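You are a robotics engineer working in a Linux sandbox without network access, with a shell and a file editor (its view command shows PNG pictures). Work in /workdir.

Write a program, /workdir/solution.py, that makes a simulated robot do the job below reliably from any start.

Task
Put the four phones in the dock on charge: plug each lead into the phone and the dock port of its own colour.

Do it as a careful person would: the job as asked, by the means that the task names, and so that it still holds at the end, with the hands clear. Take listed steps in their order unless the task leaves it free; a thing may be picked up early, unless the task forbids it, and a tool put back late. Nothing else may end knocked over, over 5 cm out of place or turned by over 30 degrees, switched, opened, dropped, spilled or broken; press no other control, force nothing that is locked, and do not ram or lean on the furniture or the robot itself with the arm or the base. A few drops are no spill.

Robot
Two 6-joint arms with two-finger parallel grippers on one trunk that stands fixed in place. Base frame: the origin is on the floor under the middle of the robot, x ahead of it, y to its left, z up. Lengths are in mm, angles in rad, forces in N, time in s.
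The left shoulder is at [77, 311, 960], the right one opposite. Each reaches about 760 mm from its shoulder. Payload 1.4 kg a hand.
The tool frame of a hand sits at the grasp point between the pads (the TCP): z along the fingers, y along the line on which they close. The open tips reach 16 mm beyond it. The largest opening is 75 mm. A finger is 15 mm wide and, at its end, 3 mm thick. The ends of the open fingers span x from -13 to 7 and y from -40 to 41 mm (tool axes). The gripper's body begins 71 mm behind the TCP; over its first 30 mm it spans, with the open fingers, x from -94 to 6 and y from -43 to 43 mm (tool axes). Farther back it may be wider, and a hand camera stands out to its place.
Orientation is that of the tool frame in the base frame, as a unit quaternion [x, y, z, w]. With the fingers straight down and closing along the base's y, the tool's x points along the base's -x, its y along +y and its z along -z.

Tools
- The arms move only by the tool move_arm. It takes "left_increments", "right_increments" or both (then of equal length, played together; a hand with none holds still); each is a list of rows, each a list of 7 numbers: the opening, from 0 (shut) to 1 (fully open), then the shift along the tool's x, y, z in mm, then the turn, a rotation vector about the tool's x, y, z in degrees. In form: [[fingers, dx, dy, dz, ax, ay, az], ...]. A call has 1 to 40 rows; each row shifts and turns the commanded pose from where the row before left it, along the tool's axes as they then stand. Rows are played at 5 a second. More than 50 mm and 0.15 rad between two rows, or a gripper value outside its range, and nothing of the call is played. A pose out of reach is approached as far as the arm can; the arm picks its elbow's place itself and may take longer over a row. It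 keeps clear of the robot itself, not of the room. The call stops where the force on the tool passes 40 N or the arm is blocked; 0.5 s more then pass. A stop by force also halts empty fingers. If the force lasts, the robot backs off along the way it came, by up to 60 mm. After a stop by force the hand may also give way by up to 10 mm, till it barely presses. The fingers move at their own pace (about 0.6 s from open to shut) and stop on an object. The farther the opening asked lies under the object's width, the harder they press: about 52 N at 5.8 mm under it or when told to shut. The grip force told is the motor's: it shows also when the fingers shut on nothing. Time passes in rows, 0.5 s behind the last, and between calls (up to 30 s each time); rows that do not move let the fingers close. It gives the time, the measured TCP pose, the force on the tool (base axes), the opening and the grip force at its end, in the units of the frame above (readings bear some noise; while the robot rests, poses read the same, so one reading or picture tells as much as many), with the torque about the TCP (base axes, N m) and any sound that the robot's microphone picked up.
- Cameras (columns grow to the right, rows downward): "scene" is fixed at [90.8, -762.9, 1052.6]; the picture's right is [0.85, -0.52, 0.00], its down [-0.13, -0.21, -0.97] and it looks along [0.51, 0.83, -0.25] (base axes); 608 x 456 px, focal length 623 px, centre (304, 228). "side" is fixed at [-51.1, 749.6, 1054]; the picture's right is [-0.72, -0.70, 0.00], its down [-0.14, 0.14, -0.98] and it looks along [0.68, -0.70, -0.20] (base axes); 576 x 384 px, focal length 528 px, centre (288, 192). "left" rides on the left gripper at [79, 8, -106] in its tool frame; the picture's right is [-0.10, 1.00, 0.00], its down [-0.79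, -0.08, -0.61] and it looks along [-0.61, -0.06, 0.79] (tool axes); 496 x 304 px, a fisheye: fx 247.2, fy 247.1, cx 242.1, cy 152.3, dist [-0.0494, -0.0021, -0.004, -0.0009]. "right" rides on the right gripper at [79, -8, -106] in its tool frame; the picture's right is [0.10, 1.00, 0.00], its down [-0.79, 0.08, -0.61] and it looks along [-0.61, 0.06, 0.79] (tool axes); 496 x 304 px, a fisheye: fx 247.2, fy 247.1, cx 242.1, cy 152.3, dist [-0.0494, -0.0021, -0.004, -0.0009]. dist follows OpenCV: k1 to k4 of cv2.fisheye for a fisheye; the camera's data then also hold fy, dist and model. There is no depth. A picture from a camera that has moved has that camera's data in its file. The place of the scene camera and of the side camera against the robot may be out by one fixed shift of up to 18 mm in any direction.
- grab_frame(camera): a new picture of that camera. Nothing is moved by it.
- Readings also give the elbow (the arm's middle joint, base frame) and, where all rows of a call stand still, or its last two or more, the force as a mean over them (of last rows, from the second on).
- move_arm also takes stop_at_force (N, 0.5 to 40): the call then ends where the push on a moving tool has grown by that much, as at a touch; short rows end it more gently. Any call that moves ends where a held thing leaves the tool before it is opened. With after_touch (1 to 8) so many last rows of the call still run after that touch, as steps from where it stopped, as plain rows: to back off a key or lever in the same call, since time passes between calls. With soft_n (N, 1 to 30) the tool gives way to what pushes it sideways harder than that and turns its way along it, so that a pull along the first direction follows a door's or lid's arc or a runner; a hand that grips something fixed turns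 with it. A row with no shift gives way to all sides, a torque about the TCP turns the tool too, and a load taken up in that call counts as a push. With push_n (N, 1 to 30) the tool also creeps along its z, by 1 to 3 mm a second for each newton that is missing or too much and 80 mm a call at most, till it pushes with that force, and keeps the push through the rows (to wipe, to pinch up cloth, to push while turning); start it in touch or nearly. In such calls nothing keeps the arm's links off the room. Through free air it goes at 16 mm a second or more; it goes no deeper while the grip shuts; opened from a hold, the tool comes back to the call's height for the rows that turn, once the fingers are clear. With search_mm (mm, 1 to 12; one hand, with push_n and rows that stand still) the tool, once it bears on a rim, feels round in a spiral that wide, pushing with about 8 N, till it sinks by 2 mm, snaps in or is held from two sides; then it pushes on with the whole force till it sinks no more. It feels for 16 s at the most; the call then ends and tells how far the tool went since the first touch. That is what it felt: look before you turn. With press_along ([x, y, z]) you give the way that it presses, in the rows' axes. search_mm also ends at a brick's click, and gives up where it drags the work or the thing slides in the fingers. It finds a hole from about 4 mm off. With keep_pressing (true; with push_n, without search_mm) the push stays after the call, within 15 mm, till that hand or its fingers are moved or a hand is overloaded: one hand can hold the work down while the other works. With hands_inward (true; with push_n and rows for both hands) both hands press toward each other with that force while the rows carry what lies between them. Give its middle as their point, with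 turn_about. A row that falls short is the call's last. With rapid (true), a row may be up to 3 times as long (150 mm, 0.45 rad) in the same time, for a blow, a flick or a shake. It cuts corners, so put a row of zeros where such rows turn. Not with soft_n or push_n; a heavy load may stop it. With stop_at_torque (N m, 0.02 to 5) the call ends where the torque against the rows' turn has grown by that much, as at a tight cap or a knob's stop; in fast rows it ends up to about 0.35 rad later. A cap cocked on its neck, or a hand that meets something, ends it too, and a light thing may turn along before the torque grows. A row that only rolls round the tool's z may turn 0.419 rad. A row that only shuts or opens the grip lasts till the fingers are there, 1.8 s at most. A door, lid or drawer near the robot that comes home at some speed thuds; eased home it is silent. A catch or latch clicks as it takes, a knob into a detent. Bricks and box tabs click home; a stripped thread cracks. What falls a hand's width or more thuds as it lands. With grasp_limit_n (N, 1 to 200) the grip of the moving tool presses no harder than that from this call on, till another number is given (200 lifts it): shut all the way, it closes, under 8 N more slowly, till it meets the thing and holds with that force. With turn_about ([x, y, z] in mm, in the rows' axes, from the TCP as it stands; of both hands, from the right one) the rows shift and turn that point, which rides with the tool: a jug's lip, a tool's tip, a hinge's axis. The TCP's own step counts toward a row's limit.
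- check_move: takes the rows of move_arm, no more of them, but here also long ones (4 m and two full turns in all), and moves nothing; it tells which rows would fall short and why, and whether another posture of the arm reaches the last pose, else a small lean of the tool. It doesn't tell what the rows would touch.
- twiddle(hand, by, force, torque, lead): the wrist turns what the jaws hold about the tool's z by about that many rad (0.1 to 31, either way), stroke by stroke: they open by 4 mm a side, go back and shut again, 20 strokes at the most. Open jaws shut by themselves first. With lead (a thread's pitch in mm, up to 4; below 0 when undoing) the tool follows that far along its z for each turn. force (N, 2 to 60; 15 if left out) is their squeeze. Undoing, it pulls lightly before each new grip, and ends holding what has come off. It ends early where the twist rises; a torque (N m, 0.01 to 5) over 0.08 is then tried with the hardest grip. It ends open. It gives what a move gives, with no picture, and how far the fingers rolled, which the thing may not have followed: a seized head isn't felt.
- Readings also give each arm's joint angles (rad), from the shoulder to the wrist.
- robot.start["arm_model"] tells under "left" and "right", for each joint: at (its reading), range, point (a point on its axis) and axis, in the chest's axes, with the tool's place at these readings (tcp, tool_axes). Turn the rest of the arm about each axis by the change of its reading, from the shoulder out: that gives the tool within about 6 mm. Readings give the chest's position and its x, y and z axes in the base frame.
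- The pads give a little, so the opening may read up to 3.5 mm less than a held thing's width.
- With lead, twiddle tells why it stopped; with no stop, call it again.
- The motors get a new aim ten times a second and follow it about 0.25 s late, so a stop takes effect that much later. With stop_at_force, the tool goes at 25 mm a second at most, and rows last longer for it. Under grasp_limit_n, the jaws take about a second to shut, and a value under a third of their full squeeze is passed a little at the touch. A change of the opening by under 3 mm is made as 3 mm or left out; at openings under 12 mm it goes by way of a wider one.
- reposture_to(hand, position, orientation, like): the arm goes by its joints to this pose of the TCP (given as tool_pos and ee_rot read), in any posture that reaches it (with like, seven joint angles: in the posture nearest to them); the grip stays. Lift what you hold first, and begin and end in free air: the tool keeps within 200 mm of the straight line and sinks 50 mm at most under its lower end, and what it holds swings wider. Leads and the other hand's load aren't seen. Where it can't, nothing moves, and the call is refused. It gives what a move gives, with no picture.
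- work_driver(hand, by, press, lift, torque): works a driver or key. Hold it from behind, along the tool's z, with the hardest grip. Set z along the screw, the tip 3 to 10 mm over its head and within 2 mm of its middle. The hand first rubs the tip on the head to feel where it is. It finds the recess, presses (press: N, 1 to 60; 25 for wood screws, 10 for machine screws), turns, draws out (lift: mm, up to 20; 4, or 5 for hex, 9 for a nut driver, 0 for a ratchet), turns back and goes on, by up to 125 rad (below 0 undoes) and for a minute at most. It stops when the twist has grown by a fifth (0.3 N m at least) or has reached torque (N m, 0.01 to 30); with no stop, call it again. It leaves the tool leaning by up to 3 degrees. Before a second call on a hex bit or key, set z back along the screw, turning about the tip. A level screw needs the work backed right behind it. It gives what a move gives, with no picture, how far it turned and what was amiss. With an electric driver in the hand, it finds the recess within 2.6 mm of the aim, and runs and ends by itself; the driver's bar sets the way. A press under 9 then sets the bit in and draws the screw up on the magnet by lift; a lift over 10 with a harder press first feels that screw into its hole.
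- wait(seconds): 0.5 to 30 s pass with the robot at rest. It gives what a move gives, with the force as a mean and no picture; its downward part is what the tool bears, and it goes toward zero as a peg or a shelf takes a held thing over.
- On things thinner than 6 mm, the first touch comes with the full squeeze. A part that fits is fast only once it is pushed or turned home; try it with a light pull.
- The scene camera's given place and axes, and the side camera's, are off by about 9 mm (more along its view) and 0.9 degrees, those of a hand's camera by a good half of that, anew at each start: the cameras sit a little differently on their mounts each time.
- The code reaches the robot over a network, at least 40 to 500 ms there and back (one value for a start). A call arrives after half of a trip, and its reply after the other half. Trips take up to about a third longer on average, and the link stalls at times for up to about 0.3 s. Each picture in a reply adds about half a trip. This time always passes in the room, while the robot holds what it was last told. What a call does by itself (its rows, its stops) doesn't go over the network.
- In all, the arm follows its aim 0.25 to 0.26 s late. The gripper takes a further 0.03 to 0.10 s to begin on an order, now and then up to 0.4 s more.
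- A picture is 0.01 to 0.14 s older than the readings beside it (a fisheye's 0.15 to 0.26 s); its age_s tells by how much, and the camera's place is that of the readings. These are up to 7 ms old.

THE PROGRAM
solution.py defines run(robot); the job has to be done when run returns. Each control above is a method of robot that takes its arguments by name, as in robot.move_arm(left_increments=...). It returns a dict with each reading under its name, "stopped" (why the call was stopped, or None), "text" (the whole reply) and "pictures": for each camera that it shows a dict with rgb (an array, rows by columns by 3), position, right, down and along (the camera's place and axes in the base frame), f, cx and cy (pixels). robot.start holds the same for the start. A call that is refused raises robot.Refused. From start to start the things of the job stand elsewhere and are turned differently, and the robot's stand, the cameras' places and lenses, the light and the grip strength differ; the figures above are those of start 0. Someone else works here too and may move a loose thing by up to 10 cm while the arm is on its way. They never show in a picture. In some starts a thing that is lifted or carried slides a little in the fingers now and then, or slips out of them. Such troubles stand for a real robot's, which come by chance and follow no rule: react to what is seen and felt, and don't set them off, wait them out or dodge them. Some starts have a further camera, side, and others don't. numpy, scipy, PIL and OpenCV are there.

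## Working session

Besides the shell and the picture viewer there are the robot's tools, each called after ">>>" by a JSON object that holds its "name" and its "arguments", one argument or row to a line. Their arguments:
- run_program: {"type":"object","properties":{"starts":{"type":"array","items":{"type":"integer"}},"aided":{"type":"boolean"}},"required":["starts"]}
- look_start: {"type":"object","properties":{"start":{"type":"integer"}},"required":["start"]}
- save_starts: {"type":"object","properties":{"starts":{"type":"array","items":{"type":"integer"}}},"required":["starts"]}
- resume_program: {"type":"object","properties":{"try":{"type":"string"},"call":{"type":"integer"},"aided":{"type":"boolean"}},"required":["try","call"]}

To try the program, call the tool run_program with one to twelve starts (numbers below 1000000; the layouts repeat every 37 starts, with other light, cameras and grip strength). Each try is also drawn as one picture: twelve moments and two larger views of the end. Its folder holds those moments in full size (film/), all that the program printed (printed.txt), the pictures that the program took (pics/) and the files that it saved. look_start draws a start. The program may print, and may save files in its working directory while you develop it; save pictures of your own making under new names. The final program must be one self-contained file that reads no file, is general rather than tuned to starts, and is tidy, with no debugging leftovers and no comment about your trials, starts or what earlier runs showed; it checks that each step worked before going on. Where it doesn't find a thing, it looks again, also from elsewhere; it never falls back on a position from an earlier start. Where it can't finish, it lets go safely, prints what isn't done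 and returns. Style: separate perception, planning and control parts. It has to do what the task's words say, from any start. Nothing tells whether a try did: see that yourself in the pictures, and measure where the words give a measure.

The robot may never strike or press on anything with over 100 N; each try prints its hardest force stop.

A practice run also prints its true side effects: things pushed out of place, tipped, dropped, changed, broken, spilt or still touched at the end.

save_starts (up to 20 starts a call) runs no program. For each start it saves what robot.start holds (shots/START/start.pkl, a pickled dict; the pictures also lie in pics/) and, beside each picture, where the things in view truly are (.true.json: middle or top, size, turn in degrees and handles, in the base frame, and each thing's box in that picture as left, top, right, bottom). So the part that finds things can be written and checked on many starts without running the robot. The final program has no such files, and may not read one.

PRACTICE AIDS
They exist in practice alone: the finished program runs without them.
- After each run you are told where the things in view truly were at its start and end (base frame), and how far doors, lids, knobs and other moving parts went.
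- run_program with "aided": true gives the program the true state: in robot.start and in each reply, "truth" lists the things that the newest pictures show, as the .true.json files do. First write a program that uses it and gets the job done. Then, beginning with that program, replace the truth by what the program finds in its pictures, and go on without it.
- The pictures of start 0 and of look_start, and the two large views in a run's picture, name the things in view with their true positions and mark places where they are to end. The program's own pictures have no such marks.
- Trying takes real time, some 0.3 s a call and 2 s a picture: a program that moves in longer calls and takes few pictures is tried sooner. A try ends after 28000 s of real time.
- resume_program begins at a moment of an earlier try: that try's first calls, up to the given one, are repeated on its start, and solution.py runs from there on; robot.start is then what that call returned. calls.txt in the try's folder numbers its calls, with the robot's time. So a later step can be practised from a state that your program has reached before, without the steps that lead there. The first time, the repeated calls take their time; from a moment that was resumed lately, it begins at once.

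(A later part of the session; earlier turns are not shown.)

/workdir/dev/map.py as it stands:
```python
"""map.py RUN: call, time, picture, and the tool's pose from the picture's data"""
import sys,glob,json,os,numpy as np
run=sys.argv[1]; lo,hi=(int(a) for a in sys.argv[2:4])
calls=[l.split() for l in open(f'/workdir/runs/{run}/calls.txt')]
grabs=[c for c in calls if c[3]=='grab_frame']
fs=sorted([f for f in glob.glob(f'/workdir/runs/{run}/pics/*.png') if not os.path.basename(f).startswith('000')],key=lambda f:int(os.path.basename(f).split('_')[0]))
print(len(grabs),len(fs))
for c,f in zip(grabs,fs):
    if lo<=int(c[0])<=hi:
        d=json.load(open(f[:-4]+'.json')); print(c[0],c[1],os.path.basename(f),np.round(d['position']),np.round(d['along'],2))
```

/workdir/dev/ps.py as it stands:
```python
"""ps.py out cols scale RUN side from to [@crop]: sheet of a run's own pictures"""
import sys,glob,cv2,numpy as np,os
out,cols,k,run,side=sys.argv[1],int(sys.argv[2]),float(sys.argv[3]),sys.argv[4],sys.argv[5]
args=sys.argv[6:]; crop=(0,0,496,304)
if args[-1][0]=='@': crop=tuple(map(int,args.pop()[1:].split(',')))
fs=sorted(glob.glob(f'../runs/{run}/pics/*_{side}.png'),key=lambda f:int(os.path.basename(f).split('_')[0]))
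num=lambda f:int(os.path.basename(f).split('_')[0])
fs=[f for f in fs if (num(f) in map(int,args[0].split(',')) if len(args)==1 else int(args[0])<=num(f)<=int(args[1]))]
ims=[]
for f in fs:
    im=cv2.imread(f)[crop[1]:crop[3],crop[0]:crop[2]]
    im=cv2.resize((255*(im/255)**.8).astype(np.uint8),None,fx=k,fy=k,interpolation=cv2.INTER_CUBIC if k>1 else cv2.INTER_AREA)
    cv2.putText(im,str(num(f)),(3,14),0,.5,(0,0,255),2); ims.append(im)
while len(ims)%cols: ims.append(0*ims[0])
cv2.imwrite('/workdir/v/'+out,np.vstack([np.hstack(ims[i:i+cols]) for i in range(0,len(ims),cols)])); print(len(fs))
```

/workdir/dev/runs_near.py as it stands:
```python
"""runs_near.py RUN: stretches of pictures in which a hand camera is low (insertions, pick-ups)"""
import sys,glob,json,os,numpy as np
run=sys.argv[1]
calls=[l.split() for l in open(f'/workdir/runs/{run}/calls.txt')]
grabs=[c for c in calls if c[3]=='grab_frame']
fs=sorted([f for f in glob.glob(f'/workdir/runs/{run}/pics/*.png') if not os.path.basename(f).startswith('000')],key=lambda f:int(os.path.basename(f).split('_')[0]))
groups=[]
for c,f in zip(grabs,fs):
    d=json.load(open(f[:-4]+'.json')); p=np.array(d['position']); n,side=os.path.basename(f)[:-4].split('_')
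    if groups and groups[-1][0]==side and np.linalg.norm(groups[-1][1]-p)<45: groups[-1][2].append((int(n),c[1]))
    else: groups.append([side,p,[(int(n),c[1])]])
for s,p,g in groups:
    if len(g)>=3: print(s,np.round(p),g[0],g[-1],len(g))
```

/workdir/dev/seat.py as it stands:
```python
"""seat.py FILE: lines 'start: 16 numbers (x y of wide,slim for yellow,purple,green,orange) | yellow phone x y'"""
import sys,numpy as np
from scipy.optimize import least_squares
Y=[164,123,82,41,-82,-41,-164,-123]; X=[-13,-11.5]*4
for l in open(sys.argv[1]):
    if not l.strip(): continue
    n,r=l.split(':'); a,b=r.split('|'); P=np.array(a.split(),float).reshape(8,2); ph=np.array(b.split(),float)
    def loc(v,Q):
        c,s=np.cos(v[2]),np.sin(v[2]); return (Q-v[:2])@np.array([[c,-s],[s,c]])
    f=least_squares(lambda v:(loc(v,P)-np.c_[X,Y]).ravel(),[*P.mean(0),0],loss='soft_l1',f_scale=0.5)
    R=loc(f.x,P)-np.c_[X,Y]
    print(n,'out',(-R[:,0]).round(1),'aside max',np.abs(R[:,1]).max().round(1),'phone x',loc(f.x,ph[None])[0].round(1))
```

View /workdir/runs/096_start377/film.png

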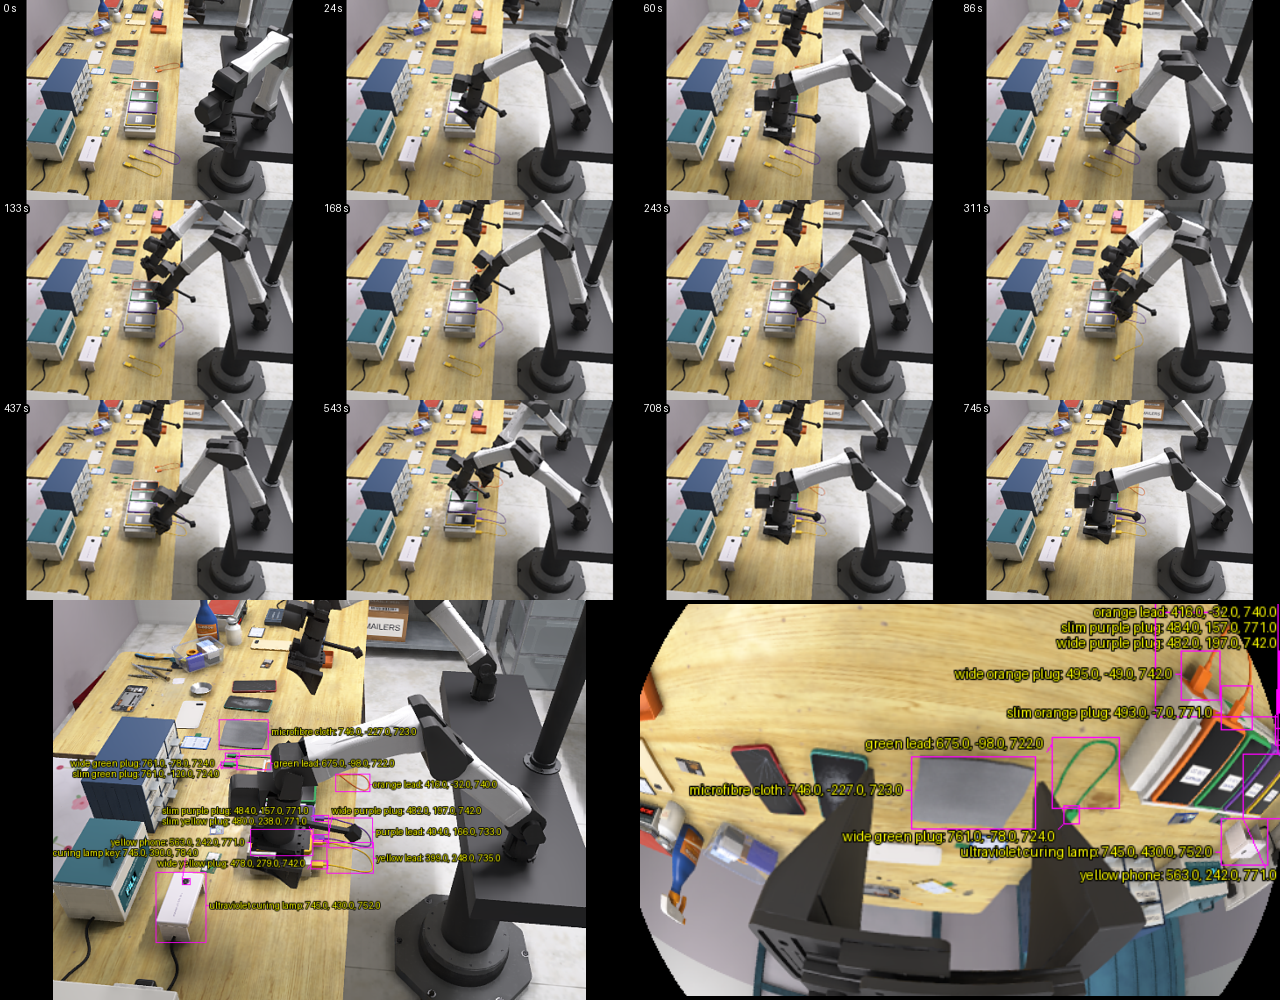

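View /workdir/runs/096_start381/film.png

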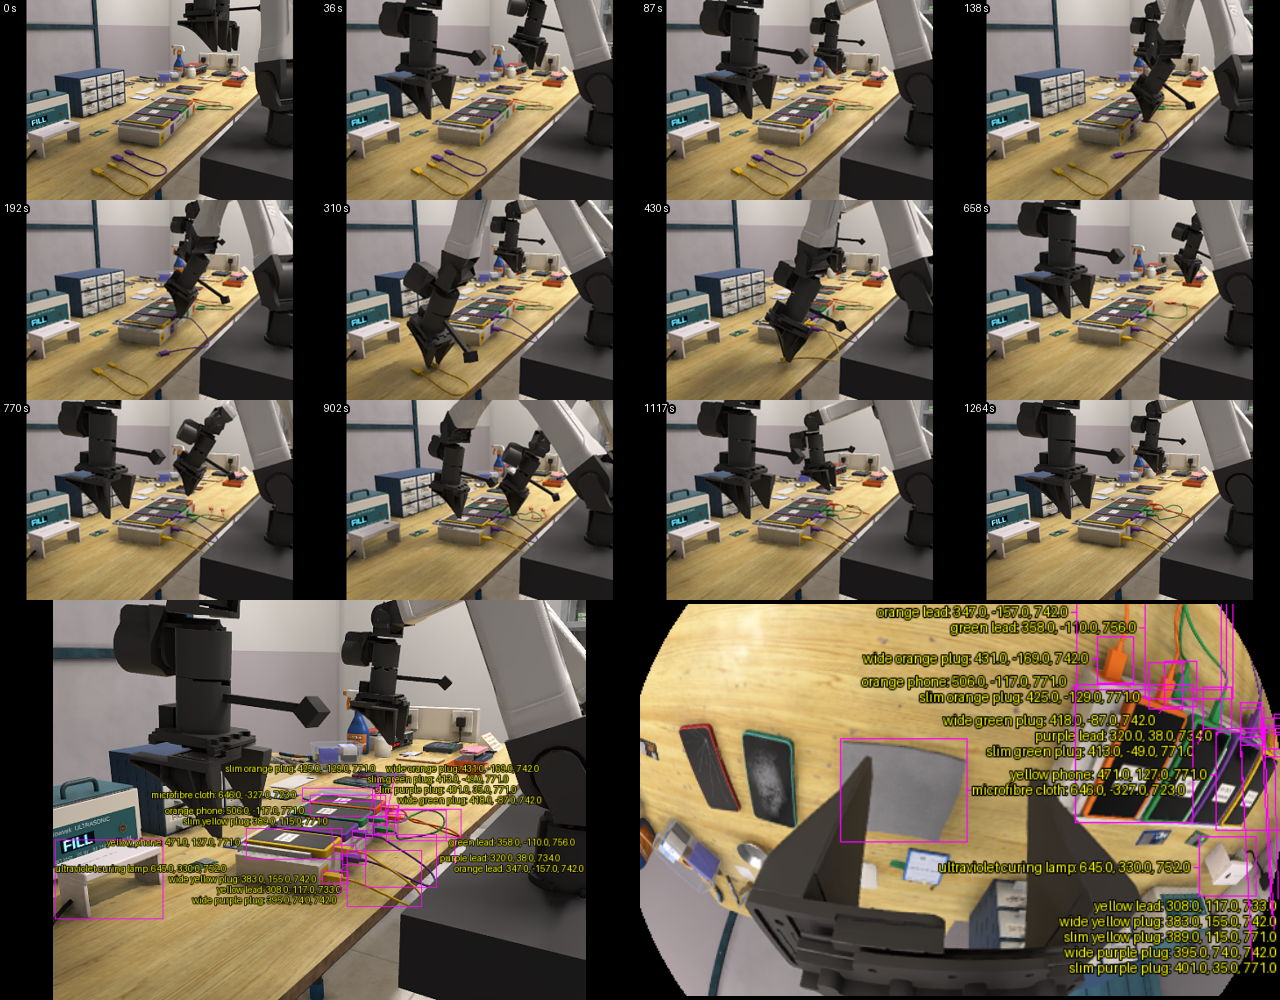

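```bash
cd /workdir && cat > dev/ends/096.txt <<'E'
373: 367 290 365 248 363 208 361 167 356 44 358 85 352 -38 354 2 | 447 245
374: 400 189 395 149 390 108 384 67 369 -55 373 -15 359 -136 361 -95 | 477 139
375: 409 220 408 179 407 138 406 97 403 -26 404 14 401 -108 402 -68 | 490 177
376: 355 232 356 191 356 150 357 109 359 -14 359 26 361 -96 360 -56 | 438 192
378: 416 193 412 152 409 111 405 71 393 -53 397 -13 386 -134 390 -94 | 494 144
379: 432 210 432 169 431 128 431 88 430 -35 431 4 430 -118 430 -78 | 514 169
380: 410 158 411 117 412 77 413 36 418 -88 416 -48 420 -169 419 -128 | 494 120
381: 383 155 389 115 395 74 401 35 418 -87 413 -49 431 -169 425 -129 | 471 127
382: 406 218 407 177 408 136 408 96 411 -28 410 11 413 -110 412 -70 | 489 178
383: 421 281 418 239 415 199 412 158 404 35 407 75 398 -47 401 -7 | 500 234
384: 369 336 368 295 367 255 366 214 362 90 364 131 360 8 361 49 | 451 292
E
python3 dev/seat.py dev/ends/096.txt; python3 dev/runs_near.py 096_start381; python3 dev/map.py 096_start381 560 770 | cut -c1-70; python3 dev/map.py 096_start377 0 600 | grep right | cut -c1-70
```

```text
373 out [-0.9  0.7 -0.6  1.1 -0.9  0.4 -0.6  0.7] aside max 1.0 phone x [ 69.8 123. ]
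374 out [-0.7  0.6 -1.2  1.  -1.3  1.4 -1.7  3. ] aside max 1.0 phone x [ 70.5 124.1]
375 out [-0.7  0.8 -0.7  0.8 -0.7  0.7 -0.7  0.7] aside max 0.9 phone x [ 69.8 123.2]
376 out [-0.8  0.4 -0.3  0.9 -0.4  0.4 -1.   0.8] aside max 0.9 phone x [ 70.1 122.7]
378 out [-0.7  1.  -1.3  0.6 -0.3  0.8 -0.8  0.4] aside max 1.4 phone x [ 69.9 122.8]
379 out [-0.8  0.4 -0.3  0.9 -0.4  0.3 -1.   0.8] aside max 1.0 phone x [ 70.1 123.5]
380 out [-1.2  0.7 -0.5  1.3 -1.2  1.  -0.6  0.6] aside max 1.5 phone x [ 70.9 122.9]
381 out [-0.6  0.7 -0.8  0.4 -0.2  0.7 -1.2  0.4] aside max 1.5 phone x [ 70.7 123.2]
382 out [-0.7  0.6 -1.   1.3 -0.7  1.  -1.   0.7] aside max 1.9 phone x [ 69.9 122.4]
383 out [-0.9  0.7 -0.5  1.1 -0.9  0.4 -0.5  0.7] aside max 1.0 phone x [ 69.9 123.3]
384 out [-0.5  0.8 -0.8  0.6 -0.4  0.3 -0.7  1. ] aside max 0.9 phone x [ 70.7 122.2]
left [248.  19. 817.] (116, '151.3') (141, '176.3') 8
left [231. 101. 804.] (184, '244.9') (203, '265.1') 5
left [237. 103. 818.] (252, '361.0') (268, '378.3') 6
left [222. 182. 805.] (312, '452.5') (326, '468.7') 4
right [ 270. -152.  805.] (383, '575.9') (394, '589.5') 4
right [ 298. -234.  815.] (449, '673.0') (464, '693.0') 3
right [258. -69. 817.] (477, '718.8') (504, '748.9') 10
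right [343. -56. 957.] (518, '774.2') (524, '780.4') 3
right [ 338. -200.  820.] (558, '832.2') (595, '880.4') 4
right [263. -70. 821.] (609, '909.0') (642, '946.9') 11
right [ 274. -152.  816.] (700, '1071.1') (716, '1090.1') 7
right [ 300. -226.  818.] (737, '1127.9') (752, '1147.6') 3
right [ 282. -233.  804.] (763, '1172.0') (782, '1193.8') 6
150 150
560 915.5 614_right.png [259. -69. 810.] [ 0.97  0.19 -0.17]
564 919.8 618_right.png [260. -68. 810.] [ 0.97  0.18 -0.16]
568 924.1 622_right.png [260. -68. 810.] [ 0.97  0.18 -0.17]
572 928.4 626_right.png [261. -69. 810.] [ 0.97  0.18 -0.17]
576 932.6 630_right.png [261. -69. 810.] [ 0.97  0.18 -0.17]
580 936.8 634_right.png [260. -69. 810.] [ 0.97  0.19 -0.17]
584 942.1 638_right.png [264. -69. 811.] [ 0.97  0.18 -0.18]
586 944.7 640_right.png [266. -68. 812.] [ 0.97  0.17 -0.17]
588 946.9 642_right.png [267. -69. 812.] [ 0.97  0.17 -0.17]
602 973.9 657_right.png [343. -59. 956.] [ 0.59  0.13 -0.79]
605 978.4 660_right.png [ 416. -291.  990.] [ 0.64  0.12 -0.76]
608 983.2 663_right.png [ 452. -241.  957.] [ 0.84  0.16 -0.52]
611 988.0 666_right.png [ 467. -344.  960.] [ 0.84  0.16 -0.52]
614 993.5 669_right.png [ 368. -211.  986.] [ 0.5   0.11 -0.86]
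617 998.0 672_right.png [ 381. -254.  992.] [ 0.46  0.1  -0.88]
620 1006.3 676_right.png [ 283. -151.  816.] [ 0.49 -0.79 -0.36]
628 1016.3 684_right.png [ 289. -149.  787.] [ 0.47 -0.81 -0.34]
639 1065.4 696_left.png [378.  82. 897.] [ 0.76  0.01 -0.65]
643 1071.1 700_right.png [ 274. -152.  816.] [ 0.93  0.18 -0.33]
646 1074.6 703_right.png [ 282. -150.  832.] [ 0.93  0.18 -0.32]
649 1077.8 706_right.png [ 286. -150.  834.] [ 0.93  0.17 -0.34]
653 1083.1 710_right.png [ 291. -148.  836.] [ 0.93  0.17 -0.34]
655 1085.6 712_right.png [ 293. -149.  836.] [ 0.93  0.17 -0.33]
657 1087.8 714_right.png [ 294. -148.  836.] [ 0.93  0.16 -0.33]
659 1090.1 716_right.png [ 295. -149.  837.] [ 0.93  0.16 -0.33]
673 1117.3 731_right.png [ 368. -140.  962.] [ 0.51  0.12 -0.85]
676 1120.7 734_right.png [ 371. -213.  987.] [ 0.49  0.11 -0.86]
679 1127.9 737_right.png [ 300. -226.  818.] [ 0.82 -0.45 -0.35]
686 1136.7 744_right.png [ 300. -231.  787.] [ 0.84 -0.43 -0.34]
694 1147.6 752_right.png [ 298. -231.  787.] [ 0.85 -0.42 -0.34]
701 1165.6 759_left.png [402.  76. 875.] [ 0.66 -0.58 -0.48]
705 1172.0 763_right.png [ 282. -233.  804.] [ 0.93  0.16 -0.34]
708 1176.2 767_right.png [ 284. -190.  803.] [ 0.93  0.17 -0.33]
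711 1179.4 770_right.png [ 289. -190.  805.] [ 0.92  0.17 -0.34]
715 1183.6 774_right.png [ 288. -192.  804.] [ 0.93  0.17 -0.34]
721 1191.3 780_right.png [ 293. -192.  803.] [ 0.93  0.17 -0.33]
723 1193.8 782_right.png [ 295. -191.  805.] [ 0.93  0.16 -0.32]
725 1196.0 784_right.png [ 297. -190.  805.] [ 0.93  0.16 -0.32]
739 1224.1 798_right.png [ 374. -180.  962.] [ 0.5   0.11 -0.86]
744 1231.9 803_left.png [343. 120. 968.] [ 0.43 -0.04 -0.9 ]
747 1234.9 806_left.png [338. 161. 966.] [ 0.41 -0.04 -0.91]
750 1238.7 810_left.png [342.  38. 964.] [ 0.51 -0.04 -0.86]
753 1241.7 813_left.png [348.  79. 966.] [ 0.44 -0.04 -0.9 ]
758 1250.7 818_right.png [343. -62. 958.] [ 0.59  0.14 -0.79]
761 1253.8 821_right.png [354. -98. 959.] [ 0.55  0.13 -0.82]
764 1256.9 824_right.png [ 366. -137.  964.] [ 0.51  0.12 -0.85]
767 1260.0 827_right.png [ 375. -180.  962.] [ 0.49  0.12 -0.86]
25 30.6 030_right.png [ 229.  -99. 1021.] [ 0.79  0.07 -0.61]
28 35.4 033_right.png [ 446. -208.  919.] [ 0.78  0.14 -0.61]
31 38.4 037_right.png [370. -32. 941.] [ 0.77  0.15 -0.62]
34 40.4 040_right.png [356. -16. 946.] [ 0.78  0.11 -0.62]
37 43.0 044_right.png [367.  23. 908.] [ 0.83 -0.2  -0.52]
40 46.6 048_right.png [ 419. -136.  927.] [ 0.63  0.43 -0.65]
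53 60.0 063_right.png [ 437. -191.  967.] [ 0.77  0.13 -0.62]
56 63.1 066_right.png [ 429. -196.  972.] [ 0.74  0.11 -0.66]
90 117.1 107_right.png [ 456. -117.  849.] [ 0.8   0.48 -0.37]
161 204.1 188_right.png [461. -50. 850.] [ 0.73  0.57 -0.37]
218 300.4 251_right.png [461. -49. 849.] [ 0.73  0.57 -0.37]
292 394.9 330_right.png [449.  17. 824.] [ 0.71  0.68 -0.2 ]
335 450.2 375_right.png [ 428. -195.  972.] [ 0.74  0.13 -0.66]
344 457.9 384_right.png [ 540. -120.  791.] [ 0.95  0.19 -0.25]
356 472.0 397_right.png [ 439. -188.  967.] [ 0.77  0.12 -0.63]
361 477.6 402_right.png [ 436. -190.  966.] [ 0.77  0.12 -0.62]
364 480.9 405_right.png [ 427. -188.  969.] [ 0.75  0.12 -0.65]
367 486.0 409_right.png [ 412. -273.  818.] [ 0.8   0.42 -0.44]
375 493.6 417_right.png [ 415. -282.  788.] [ 0.77  0.48 -0.43]
389 535.2 432_right.png [ 353. -115.  808.] [ 0.89  0.13 -0.45]
392 538.4 435_right.png [360. -72. 809.] [ 0.88  0.12 -0.45]
396 541.5 439_right.png [363. -74. 807.] [ 0.89  0.12 -0.45]
399 543.6 443_right.png [364. -74. 809.] [ 0.88  0.12 -0.45]
407 551.6 451_right.png [369. -74. 808.] [ 0.89  0.12 -0.44]
409 553.5 453_right.png [372. -73. 809.] [ 0.89  0.11 -0.44]
423 575.8 468_right.png [ 387. -147.  964.] [ 0.54  0.1  -0.84]
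426 578.6 471_right.png [ 397. -104.  962.] [ 0.73  0.12 -0.67]
429 584.5 474_right.png [ 407. -152.  819.] [ 0.67 -0.6  -0.44]
437 592.2 482_right.png [ 401. -154.  790.] [ 0.68 -0.59 -0.43]
448 612.8 494_right.png [354. -35. 821.] [ 0.89  0.12 -0.45]
451 615.4 497_right.png [360. -32. 835.] [ 0.89  0.12 -0.43]
454 617.7 500_right.png [366. -33. 838.] [ 0.89  0.11 -0.45]
457 619.8 503_right.png [366. -34. 838.] [ 0.88  0.12 -0.45]
460 621.9 506_right.png [366. -33. 839.] [ 0.89  0.11 -0.45]
463 624.1 509_right.png [366. -33. 838.] [ 0.89  0.12 -0.44]
467 627.3 513_right.png [366. -32. 838.] [ 0.89  0.12 -0.45]
476 636.2 523_right.png [372. -33. 837.] [ 0.89  0.12 -0.44]
478 638.2 525_right.png [374. -32. 838.] [ 0.89  0.11 -0.44]
480 639.7 527_right.png [376. -31. 838.] [ 0.89  0.1  -0.44]
494 661.6 541_right.png [ 383. -104.  955.] [ 0.63  0.1  -0.77]
513 682.2 561_right.png [ 383. -103.  954.] [ 0.62  0.11 -0.77]
516 684.7 564_right.png [ 387. -145.  961.] [ 0.54  0.1  -0.84]
519 687.4 567_right.png [ 428. -196.  974.] [ 0.73  0.12 -0.67]
540 711.0 589_right.png [ 383. -102.  954.] [ 0.63  0.11 -0.77]
543 713.4 592_right.png [ 386. -147.  961.] [ 0.54  0.1  -0.83]
546 716.1 595_right.png [ 428. -197.  972.] [ 0.73  0.13 -0.67]
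567 739.9 616_right.png [ 382. -106.  955.] [ 0.63  0.11 -0.77]
570 742.3 619_right.png [ 389. -144.  963.] [ 0.54  0.1  -0.84]
```

```bash
cd /workdir && grep -n "^def \|^class \|^[A-Z_, ]* = " solution.py | sed -n 50,200p | cut -c1-150
```

```text
388:def dock_marks():
400:def score_dock_poses(picture, poses, blur):
408:def search_dock(picture, camera):
429:def fit_dock(picture, hand, mount, doubt, paints, plug_boxes):
452:def fit_plug(picture, camera, shape, paint, pose, spread, reaches=(3, 2, 1.5), with_front=True):
465:class BenchMap:
556:def middle_of(plug):
560:def coincide(plug, other):
565:def best_reading(sightings, worth):
571:def find_plugs(picture, camera, bench, paint, shapes):
587:def merge_sightings(old, new, bench):
595:def refine_plug(picture, camera, shape, paint, pose):
603:def paint_shown(picture, camera, shape, paint, pose):
609:def find_held_plug(picture, mount, shape, paint, held):
652:def find_seated_plug(picture, camera, shape, paint, port):
669:class Chain:
672:    JOINTS = [0, 1, 3, 4, 5, 6]
673:    STIFFNESS = np.array([280.0, 300.0, 300.0, 15.0, 11.0, 10.0]) * 1000  # N mm / rad
710:class Calibration:
717:    DOCK, JOINTS, HAND, PASSING = slice(0, 4), slice(4, 10), slice(10, 16), slice(16, 22)
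718:    PASSING_SPREAD = np.repeat([1.5, 0.6], 3)
783:class Dock:
817:EASY_ELBOW_BEND, LEAST_ELBOW_BEND = 0.62, 0.3
818:TRAVEL_HEIGHT = 105.0
819:HOVER_HEIGHT = 28.0
820:SHOVE_HEIGHT, SLIDE_HEIGHT = 3.0, 12.0
821:DRAG_HEIGHTS = (22.0, 42.0, 72.0)
823:HANGING_ARM = 68.0
824:LAYING_CURVE = ((250, 320), (250, 295), (190, 260), (125, 205), (75, 130))
825:CORD_WIDTH, CORD_OPENING = 4.0, 16.0
827:GRIP_TILTS = {WIDE: (30, 26, 23), SLIM: (30, 24, 18, 12)}
829:EASY_YAW, GRIP_SKEWS = 55, (0, 12, 24)
831:SHIFT_TILTS, SHIFT_ROLLS = (18, 30, 6, -8, 40), (0, 9, -9, 17, -17)
833:BENCH_MARGIN = 78.0
837:PLUG_IN, SHIFT, PULL, HOOK = "plug in", "shift", "pull", "hook"
841:def route(start, end):
849:def hand_hull(opening):
859:def plug_hull(shape, pose):
866:def loaded_hull(shape, held, opening):
871:def sweep(hands, points):
877:def clearance(points, boxes):
883:def is_crowded(bench, paint, site, width, opening):
891:def touches_other_lead(plug):
899:def grip_site(pose, shape):
904:def holding(shape, tilt):
909:def before_port(port, shape, gap):
914:def port_approach(shape, port, tilt, gap):
919:def serves(arm, shape, port):
924:def plan_room(arms):
936:def plan_grip(arm, plug, port, fussy):
953:def follow_plug(arm, grip, plug):
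963:def tight_hands(arm, plug, sites, width, opening, fussy):
979:def retaking(shape, spot):
983:def is_over_bench(arm, hand):
987:def is_easy(arm, shape, spot):
994:def low_way(arm, hand, end, hull, heights):
1006:def way_to_spot(arm, taker, shape, hand, end, spot, hull, heights):
1012:def free_steps(plug, others, fussy):
1025:def plan_shift(arm, taker, plug, others, fussy):
1045:def plan_draw(arm, taker, plug, others, fussy, kind):
1064:def hook_sites(arm, lying, cord):
1074:def plan_lift(arm, plug):
1088:def run_under_dock(plugs):
1101:def plan_comb(arm, slot, shape):
1115:def plan_rest(arm, shape, held, port, tethered):
1133:def port_views(sign, port_y):
1139:def survey_poses(port_y, tethered):
1150:def drag_way(pose, goal, sign, height, yaw, swing):
1164:def hanging_way(arm, plug, held, port):
1180:def plan_carry(arm, shape, held, port, tethered):
1204:def can_plug_in(arm, shape, held, port):
1210:def hold_poses(arm, port_y):
1224:HOLD_FORCE = 23.0
1226:STRAIGHT_PUSHES = ((6, 0), (10, 0), (13, 0), (15, 0), (17, 0), (19, 0), (21, 0))
1227:ROCKING_PUSHES = ((20, 4), (20, -4), (22, 8), (22, -8), (23, 0))
1229:ENTRY_FORCE = 17
1231:SLIP_LIMIT, GIVE_LIMIT = 4.0, 12.0
1232:AIM_OFFSETS = ((0, -0.3), (0, -1.5), (0, 1.2), (1.5, -0.3), (-1.5, -0.3))
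1234:PITCH_LIMIT = 14.0
1236:TOUCH_HEIGHT = 1.0
1238:PAD_GIVE = 1.2
1240:HAND_GIVE = 0.3
1242:PINCH_GIVE = 10.0
1244:SHORTFALL_LIMIT = 14.0
1247:class Arm:
1428:def locate_dock(arm):
1457:def park(arm):
1466:def slide_dock(arm, start, way, distance, weight=0.0):
1484:def push_dock(arm, touching, way, distance):
1499:def lift_dock(arm, distance):
1531:def seat_phones(arm):
1545:def touch_bench(arm, hand):
1564:def pick_up(arm, grip):
1591:def close_on(arm, shape, held, play=0.9):
1602:def pinch_cord(arm, grip):
1615:def put_down(arm, way):
1625:def rake(arm, way):
1634:def check_hold(arm, shape):
1639:def sight_dock(arm):
1648:def examine_plug(arm, shape, paint, held, port):
1661:def hold_dock(arm, port_y):
1677:def line_up(arm, shape, held, aim):
1696:def push_in(arm, shape, held, aim, pushes):
1746:def insert(arm, shape, paint, held, port):
1762:def grasp_in_port(arm, shape, pose):
1781:SLOT_ORDER = (1, 0, 2, 3)
1782:ROUNDS, TRIES_A_ROUND = 3, 10
1784:BACK_PUSH, SIDE_PUSH, CORNER_CARRY, DOCK_LEEWAY = 35.0, 22.0, 28.0, 40.0
1786:HOME_TOLERANCE, LATCHED_TOLERANCE = 1.5, 3.2
1789:def persist(step, *arguments):
1797:class Job:
2115:def run(robot):
```

```bash
cd /workdir/dev && python3 ps.py b381.png 3 0.85 096_start381 right 660,669,734,737,744,752,763,784,827 && python3 ps.py b377.png 2 1.3 096_start377 right 375,384,402,567 && cd .. && sed -n 465,600p solution.py
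```

```text
9
4
class BenchMap:
    """A picture's colours laid out on the bench at the height of a lying plug, 1 mm a cell.

    What the fingers or the given boxes hide is left out.
    """

    def __init__(self, picture, camera, boxes, middle, radius):
        self.corner = np.asarray(middle[:2], float) - radius
        x, y = np.meshgrid(*(self.corner[:, None] + np.arange(2 * radius + 1)))
        cells, eye = np.dstack([x, y, np.full_like(x, 4.5)]), camera[:3, 3]
        pixels = picture.project(carry(invert(camera), cells))
        seen = (picture.sample(picture.visible, pixels) > 0.99) & (np.hypot(x - eye[0], y - eye[1]) < 2.2 * eye[2])
        self.seen = (seen & in_sight(cells, eye, boxes)).astype(np.float32)
        self.likeness = picture.sample(picture.likeness, pixels) * self.seen[..., None]
        self.hue = picture.sample(picture.hue, pixels)

    def at(self, points):
        return Picture.sample(self.likeness, np.asarray(points)[..., :2] - self.corner)

    def share_seen(self, points):
        return Picture.sample(self.seen, np.asarray(points)[..., :2] - self.corner).mean()

    def is_bare(self, paint, place):
        """Whether the bench shows about a place, but no plug of this colour."""
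        disc = [place[:2] + (x, y) for x in range(-12, 13, 2) for y in range(-12, 13, 2) if np.hypot(x, y) <= 12]
        seen = self.share_seen(disc)
        return seen > 0.5 and self.at(disc)[:, paint].mean() < 0.25 * seen

    def plug_candidates(self, paint, count):
        """The most plug-like places of a colour: the body's middle and its yaw."""
        x, y = np.meshgrid(*[np.arange(-24, 25.0)] * 2)
        yaws = np.arange(-180, 180, 7.5)
        image = np.ascontiguousarray(self.likeness[..., paint])
        scores = []
        for yaw in np.radians(yaws):
            along, across = x * np.cos(yaw) + y * np.sin(yaw), y * np.cos(yaw) - x * np.sin(yaw)
            body = (np.abs(along) < 11) & (np.abs(across) < 5.5)
            neck = (np.abs(along + 18) < 4) & (np.abs(across) < 2)
            shoulders = (np.abs(along + 19) < 3) & (np.abs(np.abs(across) - 6) < 1.5)
            ahead = (np.abs(along - 19.5) < 2.5) & (np.abs(across) < 7)
            sides = []
            for side in (1, -1):
                flank = (np.abs(along) < 12) & (np.abs(across - 11.5 * side) < 2)
                parts = (1, body), (0.4, neck), (-0.3, shoulders), (-0.7, flank), (-0.5, ahead)
                kernel = sum(weight * part / part.sum() for weight, part in parts).astype(np.float32)
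                sides.append(cv2.filter2D(image, -1, kernel, borderType=cv2.BORDER_CONSTANT))
            # The lead's other plug may lie against one side.
            scores.append(0.7 * np.maximum(*sides) + 0.3 * np.minimum(*sides))
        score = np.max(scores, axis=0)
        peaks = np.argwhere((score == maximum_filter(score, 15)) & (score > 0.55))
        peaks = sorted(peaks, key=lambda peak: -score[tuple(peak)])[:count]
        return [(self.corner + (column, row), yaws[np.argmax([s[row, column] for s in scores])]) for row, column in peaks]

    def follow_cord(self, paint, plug, shape):
        """Poses along the cord from a plug's rear, 5 mm apart, each with x towards the plug."""
        bends = np.array([0, -5, 5, -10, 10, -18, 18, -28, 28])
        point, yaw, sites = carry(plug, [-shape.length - 8, 0, 0])[:2], heading(plug), []
        for _ in range(36):
            ways = -np.c_[np.cos(np.radians(yaw + bends)), np.sin(np.radians(yaw + bends))]
            shown = np.sqrt(self.at(point + ways[:, None] * np.arange(3, 16, 2)[:, None])[..., paint]).mean(axis=1)
            best = np.argmax(shown - 0.002 * np.abs(bends))
            point, yaw = point + 5 * ways[best], yaw + bends[best]
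            sites.append(level(*point, 0, yaw))
        return sites

    def cord_near(self, paint, site):
        """The pose of the cord next to an expected one, or None."""
        trials = [site @ level(0, y, 0, yaw) for y in np.arange(-16, 16.1, 1) for yaw in np.arange(-30, 31, 5)]
        strips = np.array([[[x, y, 0] for x in range(-12, 13, 2)] for y in (0, -1, 1, -6, 6)])
        scores = [self.at(carry(trial, strips))[..., paint].mean(axis=1) @ (0.4, 0.3, 0.3, -0.5, -0.5) for trial in trials]
        return trials[np.argmax(scores)] if max(scores) > 0.25 else None

    def lies_over(self, plug, paint):
        """Whether the cord just behind a plug lies over a cord of this colour: that then shows on
        both sides of it, but nowhere runs across unbroken."""
        places = np.arange(-9, 9.1)
        spans = np.array([carry(site @ level(x, 0, 0, yaw), np.outer(places, X_AXIS))[:, :2] - self.corner
                          for site in self.follow_cord(plug.paint, plug.pose, plug.shape)[:16]
                          for x in range(-2, 3) for yaw in range(30, 151, 10)])
        spans = spans[Picture.sample(self.seen, spans).min(axis=1) > 0.99]
        if len(spans) < 200:
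            return False
        tint, ends = Picture.sample(self.hue, spans) @ unit(HUES[paint] - HUES[plug.paint]), np.abs(places) >= 5
        tint -= np.median(tint[:, ends])
        return tint[:, ends].min(axis=1).max() > 0.15 and tint.min(axis=1).max() < 0


# A plug seen lying on the bench: how well it fitted, from how far, and the map that it was found on.
Lying = namedtuple("Lying", "shape paint pose quality distance bench")


def middle_of(plug):
    return carry(plug.pose, -plug.shape.length / 2 * X_AXIS)


def coincide(plug, other):
    """Whether two sightings are of the same body."""
    return np.linalg.norm((middle_of(plug) - middle_of(other))[:2]) < 12


def best_reading(sightings, worth):
    """The sightings, one of each shape at the most, that are worth most together."""
    pairs = [pair for pair in itertools.combinations(sightings, 2) if pair[0].shape is not pair[1].shape and not coincide(*pair)]
    return list(max([(), *zip(sightings), *pairs], key=lambda plugs: sum(map(worth, plugs))))


def find_plugs(picture, camera, bench, paint, shapes):
    """The plugs of one lead that a picture shows lying on the bench."""
    found = []
    for place, yaw in bench.plug_candidates(paint, 4):
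        for shape in shapes:
            pose = level(*place, shape.height / 2, yaw) @ level(shape.length / 2, 0, 0)
            fit, pose = fit_plug(picture, camera, shape, paint, pose, [8, 8, 1.5, 2, 2, 15], (5, 3, 2, 1.5))
            rim = carry(pose, [[x, y, 0] for x in (-shape.length - 3, 2) for y in (-3, 3)])
            neck = bench.at(carry(pose, [[-shape.length - 4, 0, 0]]))[0, paint]
            tip = picture.sample(picture.likeness, picture.project(carry(fit.pose, [[3.5, 0, shape.height / 2]])))[0, paint]
            if fit.share > 0.5 and fit.inliers >= 10 and bench.share_seen(rim) > 0.7 and neck > 0.3:
                quality = fit.snugness - abs(fit.values[2]) / 20 - 0.4 * tip
                found.append(Lying(shape, paint, pose, quality, apart(camera, pose), bench))
    return best_reading(found, lambda plug: plug.quality - 0.37)


def merge_sightings(old, new, bench):
    """Of two sightings of one body the newer is kept, unless it is from much farther away. An
    old one is also dropped where a new map shows the bench bare."""
    old = [plug for plug in old if not bench.is_bare(plug.paint, middle_of(plug))
           and not any(coincide(plug, other) and other.distance < plug.distance + 40 for other in new)]
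    return old + [plug for plug in new if not any(coincide(plug, other) for other in old)]


def refine_plug(picture, camera, shape, paint, pose):
    """The pose of a plug that lies at a known height near an expected one, or None."""
    fits = [fit_plug(picture, camera, shape, paint, pose @ level(x, y, 0), [4, 4, 0.3, 1, 1, 4], (5, 3, 2, 1.5))
            for x, y in ((0, 0), (-7, 0), (7, 0), (0, 5), (0, -5), (-7, 5), (-7, -5))]
    fit, pose = max(fits, key=lambda entry: entry[0].inliers)
    return pose if fit.share > 0.45 and fit.inliers >= 10 else None
```

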